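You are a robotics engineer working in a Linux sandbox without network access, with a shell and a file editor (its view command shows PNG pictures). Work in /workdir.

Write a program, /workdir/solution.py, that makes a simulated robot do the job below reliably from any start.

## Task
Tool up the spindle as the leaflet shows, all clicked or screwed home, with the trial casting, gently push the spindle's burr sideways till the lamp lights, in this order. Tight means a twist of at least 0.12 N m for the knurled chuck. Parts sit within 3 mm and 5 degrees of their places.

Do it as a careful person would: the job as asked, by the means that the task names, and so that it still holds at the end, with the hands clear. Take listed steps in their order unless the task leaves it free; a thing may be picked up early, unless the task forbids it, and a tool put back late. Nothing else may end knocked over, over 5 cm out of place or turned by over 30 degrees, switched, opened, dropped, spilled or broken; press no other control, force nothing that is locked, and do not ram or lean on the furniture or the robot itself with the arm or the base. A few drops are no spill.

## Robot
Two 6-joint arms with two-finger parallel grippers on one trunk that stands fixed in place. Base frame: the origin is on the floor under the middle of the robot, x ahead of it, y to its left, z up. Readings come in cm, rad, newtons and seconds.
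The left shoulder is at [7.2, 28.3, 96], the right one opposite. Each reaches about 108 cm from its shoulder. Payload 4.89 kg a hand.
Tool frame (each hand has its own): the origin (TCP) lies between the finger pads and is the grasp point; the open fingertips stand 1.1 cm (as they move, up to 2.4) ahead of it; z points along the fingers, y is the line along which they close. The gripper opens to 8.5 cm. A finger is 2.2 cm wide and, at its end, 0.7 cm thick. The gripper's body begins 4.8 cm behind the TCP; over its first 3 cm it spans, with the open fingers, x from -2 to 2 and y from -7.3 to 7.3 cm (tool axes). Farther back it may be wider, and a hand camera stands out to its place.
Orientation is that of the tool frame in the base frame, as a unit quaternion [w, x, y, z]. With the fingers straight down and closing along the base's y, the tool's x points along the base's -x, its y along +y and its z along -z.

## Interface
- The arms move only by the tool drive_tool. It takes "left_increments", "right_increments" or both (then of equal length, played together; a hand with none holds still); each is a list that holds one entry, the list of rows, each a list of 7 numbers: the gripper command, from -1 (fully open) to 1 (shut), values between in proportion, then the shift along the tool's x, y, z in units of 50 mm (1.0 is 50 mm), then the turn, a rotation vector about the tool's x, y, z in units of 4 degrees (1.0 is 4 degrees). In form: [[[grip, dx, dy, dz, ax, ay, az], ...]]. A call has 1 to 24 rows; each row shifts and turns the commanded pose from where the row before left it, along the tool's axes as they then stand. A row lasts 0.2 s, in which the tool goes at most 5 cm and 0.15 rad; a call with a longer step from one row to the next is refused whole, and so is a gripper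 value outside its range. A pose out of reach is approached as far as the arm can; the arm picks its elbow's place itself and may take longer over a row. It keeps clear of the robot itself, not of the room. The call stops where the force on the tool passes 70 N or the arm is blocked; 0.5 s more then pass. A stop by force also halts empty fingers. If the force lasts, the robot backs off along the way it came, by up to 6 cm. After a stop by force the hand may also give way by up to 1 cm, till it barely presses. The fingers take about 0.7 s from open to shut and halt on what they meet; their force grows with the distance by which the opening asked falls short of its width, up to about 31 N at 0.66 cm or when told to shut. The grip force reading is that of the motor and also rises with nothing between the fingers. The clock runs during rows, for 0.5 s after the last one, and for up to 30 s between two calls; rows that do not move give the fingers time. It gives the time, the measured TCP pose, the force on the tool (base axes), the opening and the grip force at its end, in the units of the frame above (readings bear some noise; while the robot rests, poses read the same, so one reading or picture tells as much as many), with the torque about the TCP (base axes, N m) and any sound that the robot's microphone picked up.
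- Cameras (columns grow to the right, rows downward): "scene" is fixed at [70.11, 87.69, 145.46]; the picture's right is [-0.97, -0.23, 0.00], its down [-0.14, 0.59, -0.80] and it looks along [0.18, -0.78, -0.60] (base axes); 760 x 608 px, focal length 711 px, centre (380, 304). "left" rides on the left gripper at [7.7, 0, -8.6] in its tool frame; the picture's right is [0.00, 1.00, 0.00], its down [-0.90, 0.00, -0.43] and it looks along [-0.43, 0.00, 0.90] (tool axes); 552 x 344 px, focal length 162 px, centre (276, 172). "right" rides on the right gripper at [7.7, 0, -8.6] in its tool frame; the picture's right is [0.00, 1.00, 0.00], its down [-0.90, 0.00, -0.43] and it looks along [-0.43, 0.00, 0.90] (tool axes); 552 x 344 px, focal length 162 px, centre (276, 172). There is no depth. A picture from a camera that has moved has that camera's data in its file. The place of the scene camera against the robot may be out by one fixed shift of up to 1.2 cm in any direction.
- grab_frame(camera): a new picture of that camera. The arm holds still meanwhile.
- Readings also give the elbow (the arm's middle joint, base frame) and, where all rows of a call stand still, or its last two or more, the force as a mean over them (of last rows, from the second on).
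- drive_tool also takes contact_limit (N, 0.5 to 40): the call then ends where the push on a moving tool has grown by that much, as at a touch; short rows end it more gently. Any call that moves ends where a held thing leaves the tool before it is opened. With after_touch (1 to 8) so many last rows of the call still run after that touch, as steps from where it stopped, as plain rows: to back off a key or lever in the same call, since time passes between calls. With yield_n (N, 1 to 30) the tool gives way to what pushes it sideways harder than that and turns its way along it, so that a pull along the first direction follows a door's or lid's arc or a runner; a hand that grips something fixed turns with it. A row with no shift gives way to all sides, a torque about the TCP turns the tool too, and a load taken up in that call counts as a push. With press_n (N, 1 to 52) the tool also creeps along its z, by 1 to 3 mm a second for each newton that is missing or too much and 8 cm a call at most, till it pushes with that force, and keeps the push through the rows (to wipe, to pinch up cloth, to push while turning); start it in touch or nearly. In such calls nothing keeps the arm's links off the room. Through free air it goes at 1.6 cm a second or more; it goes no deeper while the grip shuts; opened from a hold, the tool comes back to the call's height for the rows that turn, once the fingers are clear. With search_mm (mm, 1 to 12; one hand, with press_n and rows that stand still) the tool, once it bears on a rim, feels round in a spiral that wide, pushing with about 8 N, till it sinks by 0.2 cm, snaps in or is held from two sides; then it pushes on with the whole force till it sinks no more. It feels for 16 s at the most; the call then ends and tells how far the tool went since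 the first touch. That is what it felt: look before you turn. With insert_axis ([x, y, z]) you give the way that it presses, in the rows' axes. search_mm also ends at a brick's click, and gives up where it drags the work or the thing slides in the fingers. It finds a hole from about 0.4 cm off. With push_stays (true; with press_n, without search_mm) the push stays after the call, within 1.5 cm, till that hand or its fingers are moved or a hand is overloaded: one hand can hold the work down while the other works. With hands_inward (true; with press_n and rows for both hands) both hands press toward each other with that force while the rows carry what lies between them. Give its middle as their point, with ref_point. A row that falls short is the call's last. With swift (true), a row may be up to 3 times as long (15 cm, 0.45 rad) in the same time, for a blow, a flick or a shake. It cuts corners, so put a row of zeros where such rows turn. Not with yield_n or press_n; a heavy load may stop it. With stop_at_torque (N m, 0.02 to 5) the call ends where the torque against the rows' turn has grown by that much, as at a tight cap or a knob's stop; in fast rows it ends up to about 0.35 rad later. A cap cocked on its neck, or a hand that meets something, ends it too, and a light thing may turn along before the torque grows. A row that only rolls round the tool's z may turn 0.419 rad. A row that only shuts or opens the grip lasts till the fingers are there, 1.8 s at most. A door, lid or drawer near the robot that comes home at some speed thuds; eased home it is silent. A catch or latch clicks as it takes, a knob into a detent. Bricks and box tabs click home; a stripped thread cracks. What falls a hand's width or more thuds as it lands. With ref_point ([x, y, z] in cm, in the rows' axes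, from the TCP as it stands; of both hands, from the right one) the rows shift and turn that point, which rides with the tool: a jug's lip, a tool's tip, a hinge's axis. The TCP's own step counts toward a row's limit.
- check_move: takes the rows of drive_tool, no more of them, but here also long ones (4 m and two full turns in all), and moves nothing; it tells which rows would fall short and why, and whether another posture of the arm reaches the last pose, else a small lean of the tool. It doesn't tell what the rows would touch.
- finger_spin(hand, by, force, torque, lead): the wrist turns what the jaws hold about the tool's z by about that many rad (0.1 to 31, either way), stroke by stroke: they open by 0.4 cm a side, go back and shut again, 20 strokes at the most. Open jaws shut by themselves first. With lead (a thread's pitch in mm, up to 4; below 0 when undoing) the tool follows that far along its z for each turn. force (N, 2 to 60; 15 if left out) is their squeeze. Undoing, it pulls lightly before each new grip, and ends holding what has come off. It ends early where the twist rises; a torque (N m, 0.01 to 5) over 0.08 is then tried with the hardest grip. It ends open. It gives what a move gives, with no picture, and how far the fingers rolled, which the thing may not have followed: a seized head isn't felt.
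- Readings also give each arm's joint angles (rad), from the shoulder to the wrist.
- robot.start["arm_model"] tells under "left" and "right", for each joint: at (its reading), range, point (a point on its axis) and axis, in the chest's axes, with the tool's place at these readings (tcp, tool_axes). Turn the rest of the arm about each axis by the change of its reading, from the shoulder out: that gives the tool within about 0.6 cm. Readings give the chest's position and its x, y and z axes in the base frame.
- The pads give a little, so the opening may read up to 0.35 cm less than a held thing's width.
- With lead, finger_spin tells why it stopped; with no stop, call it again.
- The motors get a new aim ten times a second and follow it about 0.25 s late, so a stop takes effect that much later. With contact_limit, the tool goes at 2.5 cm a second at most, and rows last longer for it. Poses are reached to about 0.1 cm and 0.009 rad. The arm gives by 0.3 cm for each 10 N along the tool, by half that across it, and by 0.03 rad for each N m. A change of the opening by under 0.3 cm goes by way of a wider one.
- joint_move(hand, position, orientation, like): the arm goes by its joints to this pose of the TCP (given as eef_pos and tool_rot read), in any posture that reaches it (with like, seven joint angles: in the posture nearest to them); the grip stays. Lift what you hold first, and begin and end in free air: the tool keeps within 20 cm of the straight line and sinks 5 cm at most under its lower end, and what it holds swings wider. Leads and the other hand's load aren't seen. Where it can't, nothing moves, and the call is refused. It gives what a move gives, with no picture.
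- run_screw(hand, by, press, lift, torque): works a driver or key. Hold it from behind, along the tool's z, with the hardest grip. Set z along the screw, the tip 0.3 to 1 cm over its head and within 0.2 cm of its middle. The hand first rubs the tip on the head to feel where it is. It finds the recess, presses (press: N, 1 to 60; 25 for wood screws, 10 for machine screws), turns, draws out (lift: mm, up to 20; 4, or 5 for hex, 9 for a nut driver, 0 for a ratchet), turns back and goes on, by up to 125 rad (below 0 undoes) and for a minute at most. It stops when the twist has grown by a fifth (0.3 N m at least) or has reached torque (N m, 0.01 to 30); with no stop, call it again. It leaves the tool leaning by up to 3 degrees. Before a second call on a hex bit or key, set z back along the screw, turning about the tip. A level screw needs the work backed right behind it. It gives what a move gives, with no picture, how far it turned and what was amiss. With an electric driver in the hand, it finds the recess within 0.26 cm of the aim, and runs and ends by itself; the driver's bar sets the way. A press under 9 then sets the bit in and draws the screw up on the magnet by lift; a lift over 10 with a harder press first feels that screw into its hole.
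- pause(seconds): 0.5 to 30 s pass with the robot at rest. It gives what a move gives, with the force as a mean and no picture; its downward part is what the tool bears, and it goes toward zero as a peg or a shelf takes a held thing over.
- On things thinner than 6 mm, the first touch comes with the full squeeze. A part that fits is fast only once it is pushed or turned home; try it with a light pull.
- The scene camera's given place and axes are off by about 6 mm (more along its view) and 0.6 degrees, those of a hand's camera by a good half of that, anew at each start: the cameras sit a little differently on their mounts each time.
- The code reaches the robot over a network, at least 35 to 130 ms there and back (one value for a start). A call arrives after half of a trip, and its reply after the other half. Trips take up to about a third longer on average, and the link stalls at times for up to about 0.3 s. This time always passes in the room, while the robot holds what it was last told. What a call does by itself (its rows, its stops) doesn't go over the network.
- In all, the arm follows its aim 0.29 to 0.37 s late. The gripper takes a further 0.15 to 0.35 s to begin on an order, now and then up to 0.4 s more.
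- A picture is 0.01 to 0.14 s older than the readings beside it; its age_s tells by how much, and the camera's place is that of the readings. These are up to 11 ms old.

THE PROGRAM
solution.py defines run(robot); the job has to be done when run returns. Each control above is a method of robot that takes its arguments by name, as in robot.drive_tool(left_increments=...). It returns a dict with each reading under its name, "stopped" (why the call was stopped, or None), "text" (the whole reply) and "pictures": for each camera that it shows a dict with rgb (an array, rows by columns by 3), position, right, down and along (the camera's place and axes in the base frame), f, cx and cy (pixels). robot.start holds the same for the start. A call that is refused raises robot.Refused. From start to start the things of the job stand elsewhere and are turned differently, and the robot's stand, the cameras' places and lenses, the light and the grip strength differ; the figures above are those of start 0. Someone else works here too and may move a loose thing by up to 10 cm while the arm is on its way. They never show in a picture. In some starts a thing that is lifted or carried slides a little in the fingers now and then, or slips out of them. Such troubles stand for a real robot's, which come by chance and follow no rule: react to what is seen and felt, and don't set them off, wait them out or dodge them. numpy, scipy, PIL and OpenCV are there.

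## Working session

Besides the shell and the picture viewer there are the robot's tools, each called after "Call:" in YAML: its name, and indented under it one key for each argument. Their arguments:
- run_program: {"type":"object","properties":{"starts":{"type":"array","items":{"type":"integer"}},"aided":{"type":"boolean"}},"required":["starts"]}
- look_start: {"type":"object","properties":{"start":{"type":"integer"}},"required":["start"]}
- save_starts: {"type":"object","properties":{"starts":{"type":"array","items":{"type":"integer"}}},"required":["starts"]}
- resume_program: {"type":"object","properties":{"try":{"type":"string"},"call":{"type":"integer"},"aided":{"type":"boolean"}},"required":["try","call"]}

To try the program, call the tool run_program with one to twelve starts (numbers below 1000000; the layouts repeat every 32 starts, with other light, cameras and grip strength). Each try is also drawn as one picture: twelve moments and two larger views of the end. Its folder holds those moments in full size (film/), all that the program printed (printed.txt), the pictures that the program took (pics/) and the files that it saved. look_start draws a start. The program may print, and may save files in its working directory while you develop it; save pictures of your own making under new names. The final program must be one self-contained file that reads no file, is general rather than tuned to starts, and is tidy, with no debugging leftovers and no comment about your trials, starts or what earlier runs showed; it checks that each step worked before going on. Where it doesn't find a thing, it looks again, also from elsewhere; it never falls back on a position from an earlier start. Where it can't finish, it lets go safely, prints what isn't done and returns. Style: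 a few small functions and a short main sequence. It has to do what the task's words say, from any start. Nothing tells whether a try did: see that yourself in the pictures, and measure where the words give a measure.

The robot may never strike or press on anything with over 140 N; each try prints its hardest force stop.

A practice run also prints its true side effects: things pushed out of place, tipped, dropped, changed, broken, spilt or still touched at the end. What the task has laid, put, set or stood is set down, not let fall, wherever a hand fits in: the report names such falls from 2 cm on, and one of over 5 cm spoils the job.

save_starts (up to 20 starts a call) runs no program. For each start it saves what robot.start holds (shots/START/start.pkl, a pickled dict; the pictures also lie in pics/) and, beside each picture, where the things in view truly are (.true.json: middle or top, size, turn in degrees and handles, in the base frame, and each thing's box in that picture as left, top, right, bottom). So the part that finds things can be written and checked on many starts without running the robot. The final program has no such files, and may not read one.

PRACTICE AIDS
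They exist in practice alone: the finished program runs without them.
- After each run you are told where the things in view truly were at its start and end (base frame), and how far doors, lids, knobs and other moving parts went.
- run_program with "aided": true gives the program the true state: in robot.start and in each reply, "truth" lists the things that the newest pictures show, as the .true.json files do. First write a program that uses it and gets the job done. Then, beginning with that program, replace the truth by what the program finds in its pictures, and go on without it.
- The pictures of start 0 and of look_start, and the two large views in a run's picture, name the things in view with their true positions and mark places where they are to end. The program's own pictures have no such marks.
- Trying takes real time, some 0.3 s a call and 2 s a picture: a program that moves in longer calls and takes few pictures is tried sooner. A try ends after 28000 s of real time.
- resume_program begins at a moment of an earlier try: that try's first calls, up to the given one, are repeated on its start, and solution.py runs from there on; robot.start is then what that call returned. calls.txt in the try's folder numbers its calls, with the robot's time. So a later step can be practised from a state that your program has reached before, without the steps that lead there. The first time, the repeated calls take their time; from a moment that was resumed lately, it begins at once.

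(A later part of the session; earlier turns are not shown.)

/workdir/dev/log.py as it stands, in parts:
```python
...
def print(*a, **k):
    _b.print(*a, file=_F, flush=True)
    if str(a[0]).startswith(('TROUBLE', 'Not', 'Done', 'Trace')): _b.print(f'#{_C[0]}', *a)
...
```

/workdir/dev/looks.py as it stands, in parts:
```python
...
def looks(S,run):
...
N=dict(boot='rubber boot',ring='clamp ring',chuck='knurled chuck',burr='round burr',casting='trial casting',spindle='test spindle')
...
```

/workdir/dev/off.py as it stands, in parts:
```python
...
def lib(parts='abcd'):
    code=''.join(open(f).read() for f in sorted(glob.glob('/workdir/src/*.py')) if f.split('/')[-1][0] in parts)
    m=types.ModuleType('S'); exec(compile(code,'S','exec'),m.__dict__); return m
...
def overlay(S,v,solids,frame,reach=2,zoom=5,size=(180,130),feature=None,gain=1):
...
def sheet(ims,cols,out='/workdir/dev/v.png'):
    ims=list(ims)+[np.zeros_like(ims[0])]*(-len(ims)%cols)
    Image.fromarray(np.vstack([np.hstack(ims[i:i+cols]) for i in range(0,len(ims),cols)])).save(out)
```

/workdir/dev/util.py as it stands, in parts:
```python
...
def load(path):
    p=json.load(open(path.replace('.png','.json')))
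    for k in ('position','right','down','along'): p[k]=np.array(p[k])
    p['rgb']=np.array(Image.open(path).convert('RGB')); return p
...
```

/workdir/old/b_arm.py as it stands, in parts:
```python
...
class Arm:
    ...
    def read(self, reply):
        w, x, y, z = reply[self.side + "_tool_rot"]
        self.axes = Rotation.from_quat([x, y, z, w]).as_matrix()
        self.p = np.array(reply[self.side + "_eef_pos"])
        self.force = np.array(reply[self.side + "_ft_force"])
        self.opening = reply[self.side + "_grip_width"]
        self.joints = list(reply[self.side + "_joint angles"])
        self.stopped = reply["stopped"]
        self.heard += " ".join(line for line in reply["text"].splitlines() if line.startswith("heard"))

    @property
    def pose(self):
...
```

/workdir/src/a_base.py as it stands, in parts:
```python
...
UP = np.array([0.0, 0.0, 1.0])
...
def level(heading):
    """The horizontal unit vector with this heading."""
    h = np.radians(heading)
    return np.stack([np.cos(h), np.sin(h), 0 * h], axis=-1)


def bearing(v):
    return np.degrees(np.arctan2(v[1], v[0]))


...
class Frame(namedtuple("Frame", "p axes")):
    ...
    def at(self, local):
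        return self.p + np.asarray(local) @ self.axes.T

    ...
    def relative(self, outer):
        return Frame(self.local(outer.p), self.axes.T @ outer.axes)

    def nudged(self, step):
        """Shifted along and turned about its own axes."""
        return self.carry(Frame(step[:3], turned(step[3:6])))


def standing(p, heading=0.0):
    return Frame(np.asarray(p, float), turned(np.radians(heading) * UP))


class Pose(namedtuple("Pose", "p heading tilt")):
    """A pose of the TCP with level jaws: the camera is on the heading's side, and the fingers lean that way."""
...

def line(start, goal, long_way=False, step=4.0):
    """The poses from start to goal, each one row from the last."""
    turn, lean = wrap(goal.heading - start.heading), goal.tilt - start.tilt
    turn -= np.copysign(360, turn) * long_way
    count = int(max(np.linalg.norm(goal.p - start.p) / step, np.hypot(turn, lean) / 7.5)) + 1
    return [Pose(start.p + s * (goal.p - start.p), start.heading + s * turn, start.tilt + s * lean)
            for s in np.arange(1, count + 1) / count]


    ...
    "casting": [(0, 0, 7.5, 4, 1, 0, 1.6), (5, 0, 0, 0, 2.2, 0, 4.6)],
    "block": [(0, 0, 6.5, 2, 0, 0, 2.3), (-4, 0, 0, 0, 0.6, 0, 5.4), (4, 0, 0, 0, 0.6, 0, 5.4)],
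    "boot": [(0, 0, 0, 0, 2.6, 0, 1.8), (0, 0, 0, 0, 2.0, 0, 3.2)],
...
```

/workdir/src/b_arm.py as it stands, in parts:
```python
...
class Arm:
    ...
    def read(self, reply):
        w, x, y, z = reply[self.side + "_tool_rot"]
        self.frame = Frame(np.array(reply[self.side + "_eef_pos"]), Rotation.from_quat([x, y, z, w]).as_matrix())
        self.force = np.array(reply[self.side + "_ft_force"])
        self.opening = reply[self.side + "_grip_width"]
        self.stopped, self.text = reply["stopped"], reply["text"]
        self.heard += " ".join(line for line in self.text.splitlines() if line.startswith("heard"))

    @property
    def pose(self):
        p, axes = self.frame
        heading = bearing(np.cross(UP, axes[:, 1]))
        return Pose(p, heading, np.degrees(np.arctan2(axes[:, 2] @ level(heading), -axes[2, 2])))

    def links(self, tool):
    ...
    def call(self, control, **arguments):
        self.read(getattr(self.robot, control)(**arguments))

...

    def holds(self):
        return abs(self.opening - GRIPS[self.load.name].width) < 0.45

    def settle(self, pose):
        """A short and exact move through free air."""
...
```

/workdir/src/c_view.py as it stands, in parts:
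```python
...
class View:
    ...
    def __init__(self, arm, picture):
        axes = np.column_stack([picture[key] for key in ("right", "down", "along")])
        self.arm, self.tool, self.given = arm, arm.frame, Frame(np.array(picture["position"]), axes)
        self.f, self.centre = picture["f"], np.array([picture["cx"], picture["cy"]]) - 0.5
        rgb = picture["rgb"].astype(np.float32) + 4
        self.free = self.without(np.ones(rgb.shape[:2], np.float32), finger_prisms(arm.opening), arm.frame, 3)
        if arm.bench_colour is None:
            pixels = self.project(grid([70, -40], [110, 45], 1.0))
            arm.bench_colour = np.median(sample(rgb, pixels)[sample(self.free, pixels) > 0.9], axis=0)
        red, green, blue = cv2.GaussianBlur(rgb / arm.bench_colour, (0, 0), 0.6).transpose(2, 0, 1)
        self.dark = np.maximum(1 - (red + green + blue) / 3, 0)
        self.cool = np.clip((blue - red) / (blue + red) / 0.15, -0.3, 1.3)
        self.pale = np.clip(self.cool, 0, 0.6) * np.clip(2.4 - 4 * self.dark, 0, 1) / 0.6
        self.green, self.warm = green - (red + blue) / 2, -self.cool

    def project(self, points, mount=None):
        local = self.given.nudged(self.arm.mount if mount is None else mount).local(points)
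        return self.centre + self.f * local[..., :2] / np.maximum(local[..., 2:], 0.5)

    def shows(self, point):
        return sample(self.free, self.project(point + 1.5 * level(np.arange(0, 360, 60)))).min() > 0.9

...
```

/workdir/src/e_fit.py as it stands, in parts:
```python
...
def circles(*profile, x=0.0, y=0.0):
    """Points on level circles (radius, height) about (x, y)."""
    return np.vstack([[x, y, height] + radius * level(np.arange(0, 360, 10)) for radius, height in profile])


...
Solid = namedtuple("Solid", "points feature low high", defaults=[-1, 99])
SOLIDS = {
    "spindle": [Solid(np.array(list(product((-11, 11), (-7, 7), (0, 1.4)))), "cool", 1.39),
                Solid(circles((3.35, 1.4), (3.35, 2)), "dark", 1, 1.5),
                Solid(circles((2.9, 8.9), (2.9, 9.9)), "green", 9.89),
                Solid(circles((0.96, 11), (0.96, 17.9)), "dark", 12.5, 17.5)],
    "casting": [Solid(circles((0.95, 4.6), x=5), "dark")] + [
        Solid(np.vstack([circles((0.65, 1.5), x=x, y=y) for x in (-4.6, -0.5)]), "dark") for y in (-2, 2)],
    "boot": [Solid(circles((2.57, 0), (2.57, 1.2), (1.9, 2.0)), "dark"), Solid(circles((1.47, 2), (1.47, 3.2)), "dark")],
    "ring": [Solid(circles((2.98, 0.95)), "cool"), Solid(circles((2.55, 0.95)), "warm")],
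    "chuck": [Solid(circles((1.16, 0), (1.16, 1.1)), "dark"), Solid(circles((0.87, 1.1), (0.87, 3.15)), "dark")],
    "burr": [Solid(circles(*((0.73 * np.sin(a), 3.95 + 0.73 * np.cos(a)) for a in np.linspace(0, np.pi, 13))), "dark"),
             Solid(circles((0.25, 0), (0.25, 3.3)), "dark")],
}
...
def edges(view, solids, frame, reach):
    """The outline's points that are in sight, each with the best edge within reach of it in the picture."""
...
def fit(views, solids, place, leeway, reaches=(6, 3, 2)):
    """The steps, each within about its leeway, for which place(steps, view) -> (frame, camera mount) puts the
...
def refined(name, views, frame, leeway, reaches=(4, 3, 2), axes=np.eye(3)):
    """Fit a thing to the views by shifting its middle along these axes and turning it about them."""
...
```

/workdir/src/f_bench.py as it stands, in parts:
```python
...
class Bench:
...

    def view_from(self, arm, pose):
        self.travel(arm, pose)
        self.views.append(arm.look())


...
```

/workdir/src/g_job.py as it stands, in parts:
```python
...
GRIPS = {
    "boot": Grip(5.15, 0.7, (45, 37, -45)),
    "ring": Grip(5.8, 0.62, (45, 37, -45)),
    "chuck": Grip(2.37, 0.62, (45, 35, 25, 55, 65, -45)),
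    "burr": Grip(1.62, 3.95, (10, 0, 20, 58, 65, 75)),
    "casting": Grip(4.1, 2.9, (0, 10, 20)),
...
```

View /workdir/dev/v.png

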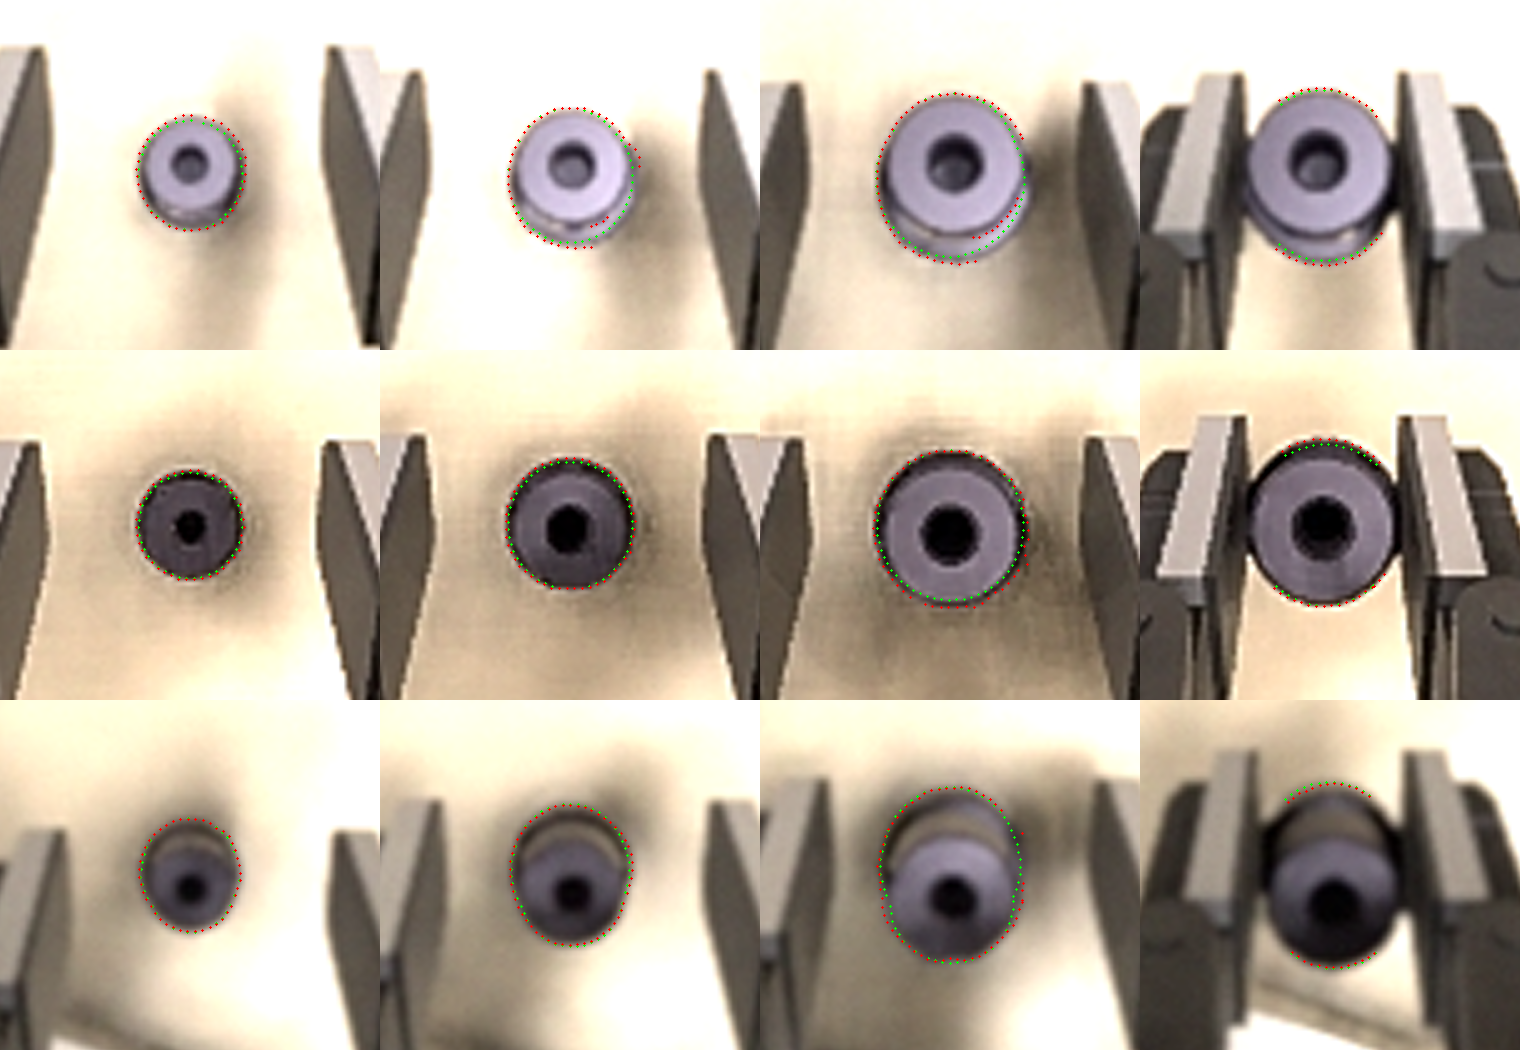

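```bash
cd /workdir && cat > dev/t11.py <<'E'
from looks import *
S=lib('abcdefg')
import glob
from scipy.optimize import least_squares
name=sys.argv[1]
def solids(q):
    if name=='chuck': return [[S.Solid(S.circles((q[0],0),(q[0],q[1])),'dark'),S.Solid(S.circles((q[2],q[1]),(q[2],q[3])),'dark')],[S.Solid(S.circles((q[4],q[3])),'dark')]]
    if name=='boot': return [[S.Solid(S.circles((q[0],0),(q[0],q[1]),(q[2],q[3])),'dark'),S.Solid(S.circles((q[4],2),(q[4],q[5])),'dark')]]
    if name=='burr': return [[S.Solid(S.circles(*((q[0]*np.sin(a),q[1]+q[0]*np.cos(a)) for a in np.linspace(0,np.pi,13))),'dark'),S.Solid(S.circles((q[2],0),(q[2],3.3)),'dark')]]
q=np.array(dict(chuck=[1.2,1.1,0.92,3.15,0.33],boot=[2.57,1.2,1.9,2.0,1.47,3.2],burr=[0.73,3.95,0.25])[name])
V=[]
for run in sorted(glob.glob('/workdir/runs/027*')):
    for l in looks(S,run):
        t=l['truth'].get(N[name])
        if t and t.get('tilt')==0 and l['by'] in('pick','view_from') and l['call']>40 and t['centre'][2]<77:
            v=l['view'](); f=S.standing([*t['centre'][:2],74])
            d=np.linalg.norm(v.given.p-f.p)
            if v.shows(f.p+S.UP) and d<(25 if l['by']=='pick' else 0) or l['by']=='pick' and d<20 and np.linalg.norm(l['frame'][0][:2]-f.p[:2])<3: V.append([v,f])
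print(len(V))
for it in range(4):
    rows=[]
    for e in V:
        v,f=e; G=solids(q)
        e[1]=f=f.nudged(S.fit([v],G[0],lambda s,_:(f.nudged(s),None),S.ON_BENCH,(3,2))[0]*[1,1,0,0,0,0])
    def res(q2):
        out=[]
        for (v,f),E in zip(V,seen):
            for g,(sol,found) in enumerate(zip(solids(q2),E)):
                if len(found.points)==0: continue
                px=np.vstack([v.project(f.at(s.points)) for s in sol]); own=[v.project(f.at(s.points)) for s in sol]
                for p,n,w,k in zip(found.pixels,found.normals,found.weights,found_ids[id(found)]):
                    out.append(w*np.arcsinh(((own[k]@n).max()-p@n)/0.3))
        return np.array(out)
    seen=[[S.edges(v,sol,f,2) for sol in solids(q)] for v,f in V]; found_ids={}
    for E in seen:
        for sol,found in zip(solids(q),E):
            found_ids[id(found)]=[int(np.argmin([np.linalg.norm(s.points-p,axis=1).min() if len(sol)>1 else 0 for s in sol])) for p in found.points] if name!='chuck' else [int(len(sol)>1 and np.hypot(*p[:2])<1.05) for p in found.points]
    r=least_squares(res,q,max_nfev=8); q=r.x; print(q,np.abs(r.fun).mean())
E
cd dev && for n in chuck boot burr; do timeout 170 python t11.py $n; done
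```

```text
44
[1.19 1.23 0.93 3.07 0.35] 0.6142270938839354
[1.19 1.23 0.92 3.07 0.35] 0.5834082561163662
[1.19 1.23 0.92 3.07 0.35] 0.5812866249605129
[1.19 1.22 0.92 3.06 0.35] 0.5810446439767207
18
[2.58 1.24 1.9  2.   1.47 3.2 ] 0.5829017488270475
[2.57 1.31 1.9  2.   1.47 3.2 ] 0.543088523904152
[2.56 1.37 1.9  2.   1.47 3.2 ] 0.5228583420548872
[2.55 1.42 1.9  2.   1.47 3.2 ] 0.5111608185972973
19
[0.74 3.95 0.27] 1.0928999990967727
[0.75 3.94 0.27] 1.0462543121527308
[0.75 3.94 0.27] 1.0378309053178099
[0.75 3.93 0.27] 1.0330501721412075
```

```bash
cd /workdir && grep -n "#110 grasp" -A16 runs/027_start29/log.txt | cut -c1-260; sed -n 120,127p runs/027_start29/calls.txt | cut -c1-200; echo; grep "#195 grasp" -A45 runs/027_start9/log.txt | cut -c1-190 | tail -34
```

```text
52:#110 grasp chuck left -40 25
53-  #115 fit chuck share 0.82 err [ 0.07 -0.1  -0.02] tilt est 0.0 true 0
54-  #116 t245.8 l drive7 conta=4 p[85.82 11.67 79.73] h-40 t25 F[ 0.  -0.3 -0.4] w4.17  
55-  #117 fit chuck share 0.85 err [ 0.07 -0.06 -0.02] tilt est 0.0 true 0
56-  #118 t247.7 l drive5 conta=4 p[85.81 11.65 77.36] h-40 t25 F[ 0.  -0.2 -0.7] w4.17  
57-  #119 fit chuck share 0.80 err [ 0.09 -0.08 -0.02] tilt est 0.0 true 0
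58-  #122 t251.4 l drive3  p[85.81 11.79 81.84] h-40 t25 F[-0.5 -0.4 -0.3] w0.0 foot [10.87  3.69  5.12] 
59-TROUBLE the chuck is not in the hand
60-  #123 t252.2 r drive4  p[ 48.08 -50.03 111.84] h180 t-0 F[ 0.5  1.1 -0.3] w7.58  stopped in row 1 (left hand): the held thing left the tool; the commanded pose is now the measured one
61-locate casting 0.96 [74.1  38.28 74.  ] [0. 0. 1.]
62-locate chuck 0.89 [86.22 11.55 74.  ] [0. 0. 1.]
63-locate burr 0 None None
64-#142 grasp chuck left -40 25
65-  #147 fit chuck share 0.81 err [ 0.01 -0.08 -0.02] tilt est 0.0 true 0
66-  #148 t312.8 l drive7 conta=4 p[86.07 11.48 79.6 ] h-40 t25 F[ 0.2 -0.1  0.1] w4.2  
67-  #149 fit chuck share 0.83 err [ 0.03 -0.04 -0.02] tilt est 0.0 true 0
68-  #150 t314.6 l drive5 conta=4 p[86.15 11.7  77.39] h-40 t25 F[-0.6 -0.5  0.3] w4.2  
120 248.7 s joint_move
121 250.2 s drive_tool
122 251.4 s drive_tool
123 252.2 s drive_tool
124 254.0 s drive_tool
125 255.5 s drive_tool
126 256.3 s drive_tool
127 261.5 s drive_tool

#195 grasp casting left -60.53821290246529 0
  #199 fit casting share 0.85 err [-0.13  0.    0.  ] tilt est 0.0 true 0
  #200 t521.1 l drive6 conta=4 p[68.17 39.74 81.17] h-60 t-0 F[ 0.4 -0.8 -0.1] w5.85  
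  #201 fit casting share 0.80 err [-0.07  0.02  0.  ] tilt est 0.0 true 0
  #202 t523.4 l drive6 conta=4 p[68.17 39.65 78.62] h-60 t0 F[ 0.2 -0.1  0.7] w5.85  
  #203 fit casting share 0.73 err [-0.12  0.01  0.  ] tilt est 0.0 true 0
  #206 t528.0 l drive3  p[68.22 39.6  83.12] h-60 t-0 F[ 0.   0.1 -6.8] w3.87 foot [-2.04 23.26  5.07] 
  #207 look: held casting true-spindle [-1.9 22.7  6.7] tilt 6 in tool [ 1.47 -4.79  2.4 ]
  #207 fit casting share 0.18 err [0.13 0.16 0.67] tilt est 0.0 true 6
  #207 fit casting share 0.69 err [ 0.01 -0.15  0.18] tilt est 5.9 true 6
  #208 t531.1 l drive9  p[ 74.82  29.14 100.94] h-90 t5 F[-0.7  0.9 -6.6] w3.85 foot [ 4.52  9.36 22.58] 
  #209 look: held casting true-spindle [ 4.6  9.4 24.7] tilt 2 in tool [ 1.54 -4.77  2.4 ]
  #209 fit casting share 0.49 err [-0.04 -0.05  0.18] tilt est 2.3 true 2
  #209 fit casting share 0.49 err [-0.01  0.    0.09] tilt est 2.0 true 2
  #210 t534.1 l drive9 conta=4 p[ 75.12  24.84 100.65] h-90 t5 F[-1.4  0.2 -7.1] w3.85 foot [ 4.82  5.02 22.3 ] 
  #211 t536.9 l drive10 press=3 p[ 75.16  24.04 100.71] h-90 t5 F[ 1.4  1.  -4.6] w3.85 foot [ 4.88  4.25 22.37] 
  #212 look: held casting true-spindle [ 4.9  4.3 24.4] tilt 3 in tool [ 1.53 -4.72  2.48]
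  #213 t539.0 l drive6  p[ 75.02  29.11 100.76] h-90 t5 F[-0.7 -0.1 -6. ] w3.85 foot [ 4.7   9.31 22.39] 
  #214 t541.5 l drive9  p[68.21 39.87 84.01] h-54 t5 F[-0.5  0.  -6.1] w3.85 foot [-1.94 23.15  5.63] 
  #215 t542.6 l drive2  p[68.03 40.09 83.39] h-53 t5 F[ 0.2  0.2 -4.6] w3.85 foot [-2.1  23.45  5.06] 
  #216 look: held casting true-spindle [-2.4 23.7  5.9] tilt 29 in tool [ 1.13 -4.6   3.64]
  #216 fit casting share 0.17 err [ 0.17 -0.35  1.46] tilt est 2.1 true 29
  #216 fit casting share 0.25 err [ 0.41 -0.19  1.52] tilt est 6.8 true 29
  #217 t545.7 l drive9 conta=4 p[68.33 40.18 79.37] h-53 t5 F[-0.1  0.1 -4.7] w3.85 foot [-1.98 23.38  0.99] 
  #218 t549.6 l drive16 press=3 p[68.34 40.2  78.81] h-54 t5 F[-1.4  0.8 -1.5] w3.85 foot [-1.97 23.37  0.43] 
Done
```

```bash
cd /workdir && grep -E "locate burr|calib" runs/027_start2/log.txt; cat > dev/t12.py <<'E'
from looks import *
S=lib('abcdefg'); ims=[]
L=[l for l in looks(S,'/workdir/runs/027_start2') if l['by']=='view_from' and N['burr'] in l['truth']]
print(L[0]['truth'][N['burr']], L[-1]['truth'][N['burr']])
t=L[0]['truth'][N['burr']]; c=np.array(t['centre'])
L=sorted(L,key=lambda l:np.linalg.norm(np.array(l['position'])-c)); seen=set()
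for l in L:
    k=tuple(np.round(np.array(l['position'])/3))
    if k in seen: continue
    seen.add(k); v=l['view']()
    ims.append(overlay(S,v,S.SOLIDS['burr'][:1],S.standing(c-3.95*S.UP),reach=0.5,zoom=5,size=(100,100),gain=1.2))
    if len(ims)==3: break
sheet(ims,3)
E
cd dev && python t12.py; python - <<'E'
import json,glob
for s in range(32):
    for f in glob.glob(f'/workdir/shots/{s}/pics/*scene.true.json'):
        for t in json.load(open(f))['things']:
            if t.get('tilt'): print(s,t['name'],t['centre'],t['tilt'])
E
```

```text
calib right 0.77 [ 0.12 -0.    0.  ] [-0.27  0.01 -0.14 -0.03  0.07 -0.01]
calib left 0.85 [-0.04 -0.11  0.  ] [-0.28 -0.28  0.4  -0.13 -0.01 -0.02]
locate burr 0.7 [ 92.57 -35.01  73.98] [0.2  0.75 0.63]
locate burr 0.75 [ 92.59 -34.98  74.04] [0.19 0.75 0.63]
locate burr 0.71 [ 92.56 -35.04  74.06] [0.2  0.76 0.62]
locate burr 0.76 [ 92.55 -35.02  74.08] [0.2  0.76 0.62]
locate burr 0.76 [ 92.56 -35.03  74.03] [0.19 0.76 0.62]
locate burr 0.74 [ 92.55 -35.01  74.09] [0.2  0.76 0.62]
{'name': 'round burr', 'centre': [92.9, -33.2, 75.6], 'size': [1.6, 1.6, 4.8], 'yaw': -81.0, 'tilt': 52, 'foot_top_z': [73.4, 77.9]} {'name': 'round burr', 'centre': [92.9, -33.2, 75.6], 'size': [1.6, 1.6, 4.8], 'yaw': -81.0, 'tilt': 52, 'foot_top_z': [73.4, 77.9]}
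2 round burr [92.9, -33.2, 75.6] 52
```

View /workdir/dev/v.png

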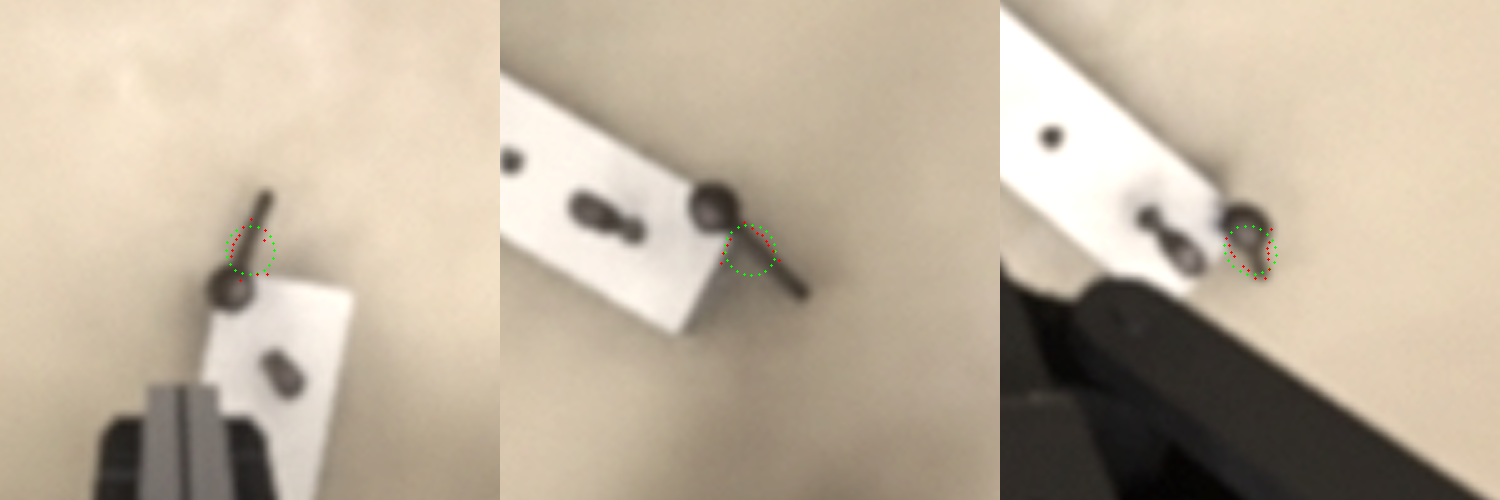

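```bash
cd /workdir && cp -r src src_old2 && python - <<'E'
import re
def sub(f,a,b):
    s=open(f).read(); assert s.count(a)==1,(f,a,s.count(a)); open(f,'w').write(s.replace(a,b))
# base
sub('src/a_base.py','''    def nudged(self, step):''','''    def inverse(self):
        return self.relative(standing(0 * UP))

    def nudged(self, step):''')
sub('src/a_base.py','''def line(start, goal''','''def pose_of(frame):
    p, axes = frame
    heading = bearing(np.cross(UP, axes[:, 1]))
    return Pose(p, heading, np.degrees(np.arctan2(axes[:, 2] @ level(heading), -axes[2, 2])))


def line(start, goal''')
sub('src/a_base.py','"block": [(0, 0, 6.5, 2, 0, 0, 2.3)','"block": [(0, 0, 6.5, 2, 0, 0, 2.1)')
# arm
sub('src/b_arm.py','''        p, axes = self.frame
        heading = bearing(np.cross(UP, axes[:, 1]))
        return Pose(p, heading, np.degrees(np.arctan2(axes[:, 2] @ level(heading), -axes[2, 2])))
''','''        return pose_of(self.frame)
''')
sub('src/b_arm.py','''    def holds(self):
        return abs(self.opening - GRIPS[self.load.name].width) < 0.45

''','')
sub('src/b_arm.py','''        self.stopped, self.text = reply["stopped"], reply["text"]
        self.heard += " ".join(line for line in self.text.splitlines() if line.startswith("heard"))
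''','''        self.stopped = reply["stopped"]
        self.heard += " ".join(line for line in reply["text"].splitlines() if line.startswith("heard"))
        return reply
''')
sub('src/b_arm.py','''        self.read(getattr(self.robot, control)(**arguments))''','''        return self.read(getattr(self.robot, control)(**arguments))''')
# view
sub('src/c_view.py','''        self.dark = np.maximum(1 - (red + green + blue) / 3, 0)
''','''        grey = (red + green + blue) / 3
        self.dark, self.black = np.maximum(1 - grey, 0), -np.log(grey) / 4
''')
# fit
sub('src/e_fit.py','''    "chuck": [Solid(circles((1.16, 0), (1.16, 1.1)), "dark"), Solid(circles((0.87, 1.1), (0.87, 3.15)), "dark")],''',
'''    "chuck": [Solid(circles((1.19, 0), (1.19, 1.2)), "dark"), Solid(circles((0.92, 1.2), (0.92, 3.12)), "dark"),
              Solid(circles((0.35, 3.15)), "black")],''')
sub('src/e_fit.py','circles((2.57, 0), (2.57, 1.2), (1.9, 2.0))','circles((2.56, 0), (2.56, 1.4), (1.9, 2.0))')
sub('src/e_fit.py','(0.73 * np.sin(a), 3.95 + 0.73 * np.cos(a))','(0.75 * np.sin(a), 3.95 + 0.75 * np.cos(a))')
sub('src/e_fit.py','circles((0.25, 0), (0.25, 3.3))','circles((0.27, 0), (0.27, 3.3))')
E
cat > dev/t13.py <<'E'
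"pick-time and in-hand fits against the truth"
from looks import *
S=lib('abcdefg')
import glob
name=sys.argv[1]
for run in sys.argv[2:]:
    out=[]
    for l in looks(S,run):
        t=l['truth'].get(N[name])
        if t and t.get('tilt')==0 and l['by']=='pick' and np.linalg.norm(l['frame'][0][:2]-t['centre'][:2])<(3 if name!='casting' else 7):
            v=l['view'](); f=S.standing([*t['centre'][:2],74],t['yaw'])
            sh,g=S.refined(name,[v],f.nudged([0.15,-0.1,0,0,0,0]),S.ON_BENCH,(6,3,2))
            out.append(f"{sh:.2f}{np.round((g.p-l['spindle'][0]-(f.p-l['truth'].get(N['spindle'],{'centre':l['spindle'][0]})['centre']))[:2]*10,1)}")
    print(run[-7:],*out)
E
cd dev && for n in chuck boot burr; do python t13.py $n ../runs/027*; done
```

```text
_start2 0.65[-0.2  0.4] 0.56[0.1 0. ] 0.48[-0.5  0.3] 0.66[ 0.3 -0.3] 0.52[0.8 0.1] 0.54[ 0.8 -0.2]
start20 0.83[ 0.5 -0.1] 0.69[0.6 0.2] 0.71[0.6 0.1]
start24 0.72[ 0.1 -0.6] 0.83[ 0.1 -0.7] 0.74[ 0.  -0.6] 0.74[ 0.1 -0.4] 0.74[ 0.4 -0.6] 0.73[ 0.4 -0.4] 0.74[-0.2 -0.1] 0.72[-0.2  0.1] 0.75[-0.3 -0.2]
start29 0.79[ 0.5 -0.3] 0.82[0.5 0.1] 0.82[ 0.7 -0.2] 0.79[-0.1 -0. ] 0.79[0.  0.2] 0.81[-0.1  0. ]
_start5 0.73[-0.  0.] 0.74[-0.1 -0.3] 0.64[-0.1  0.1]
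_start9 0.82[0.7 0.6] 0.85[1.  0.5] 0.79[0.6 0.5]
_start2 0.91[-0.2  0.3] 0.91[-0.2  0.4] 0.75[-0.3  0.1]
start20 0.91[ 0.3 -0.2] 0.92[ 0.4 -0. ] 0.81[ 0.4 -0.3]
start24 0.91[-0.   0.7] 0.92[0.2 0.6] 0.92[0.3 0.7]
start29 0.90[0.6 0.4] 0.92[0.4 0.3] 0.92[0.2 0.1]
_start5 0.89[0.6 0.2] 0.79[0.4 0.2] 0.80[0.6 0.1]
_start9 0.91[0.2 0.7] 0.92[0.1 0.7] 0.93[-0.   0.4]
_start2
start20 0.77[-0.4 -0.1] 0.80[-0.2 -0.3] 0.84[-0.  -0.3]
start24
start29 0.77[0.4 0.1] 0.81[0.5 0.2] 0.83[0.3 0.1]
_start5 0.76[0.3 0.2] 0.81[ 0.4 -0.1] 0.84[0.3 0. ]
_start9 0.73[ 0.7 -0.1] 0.77[ 0.9 -0.1] 0.80[ 0.9 -0.2]
```

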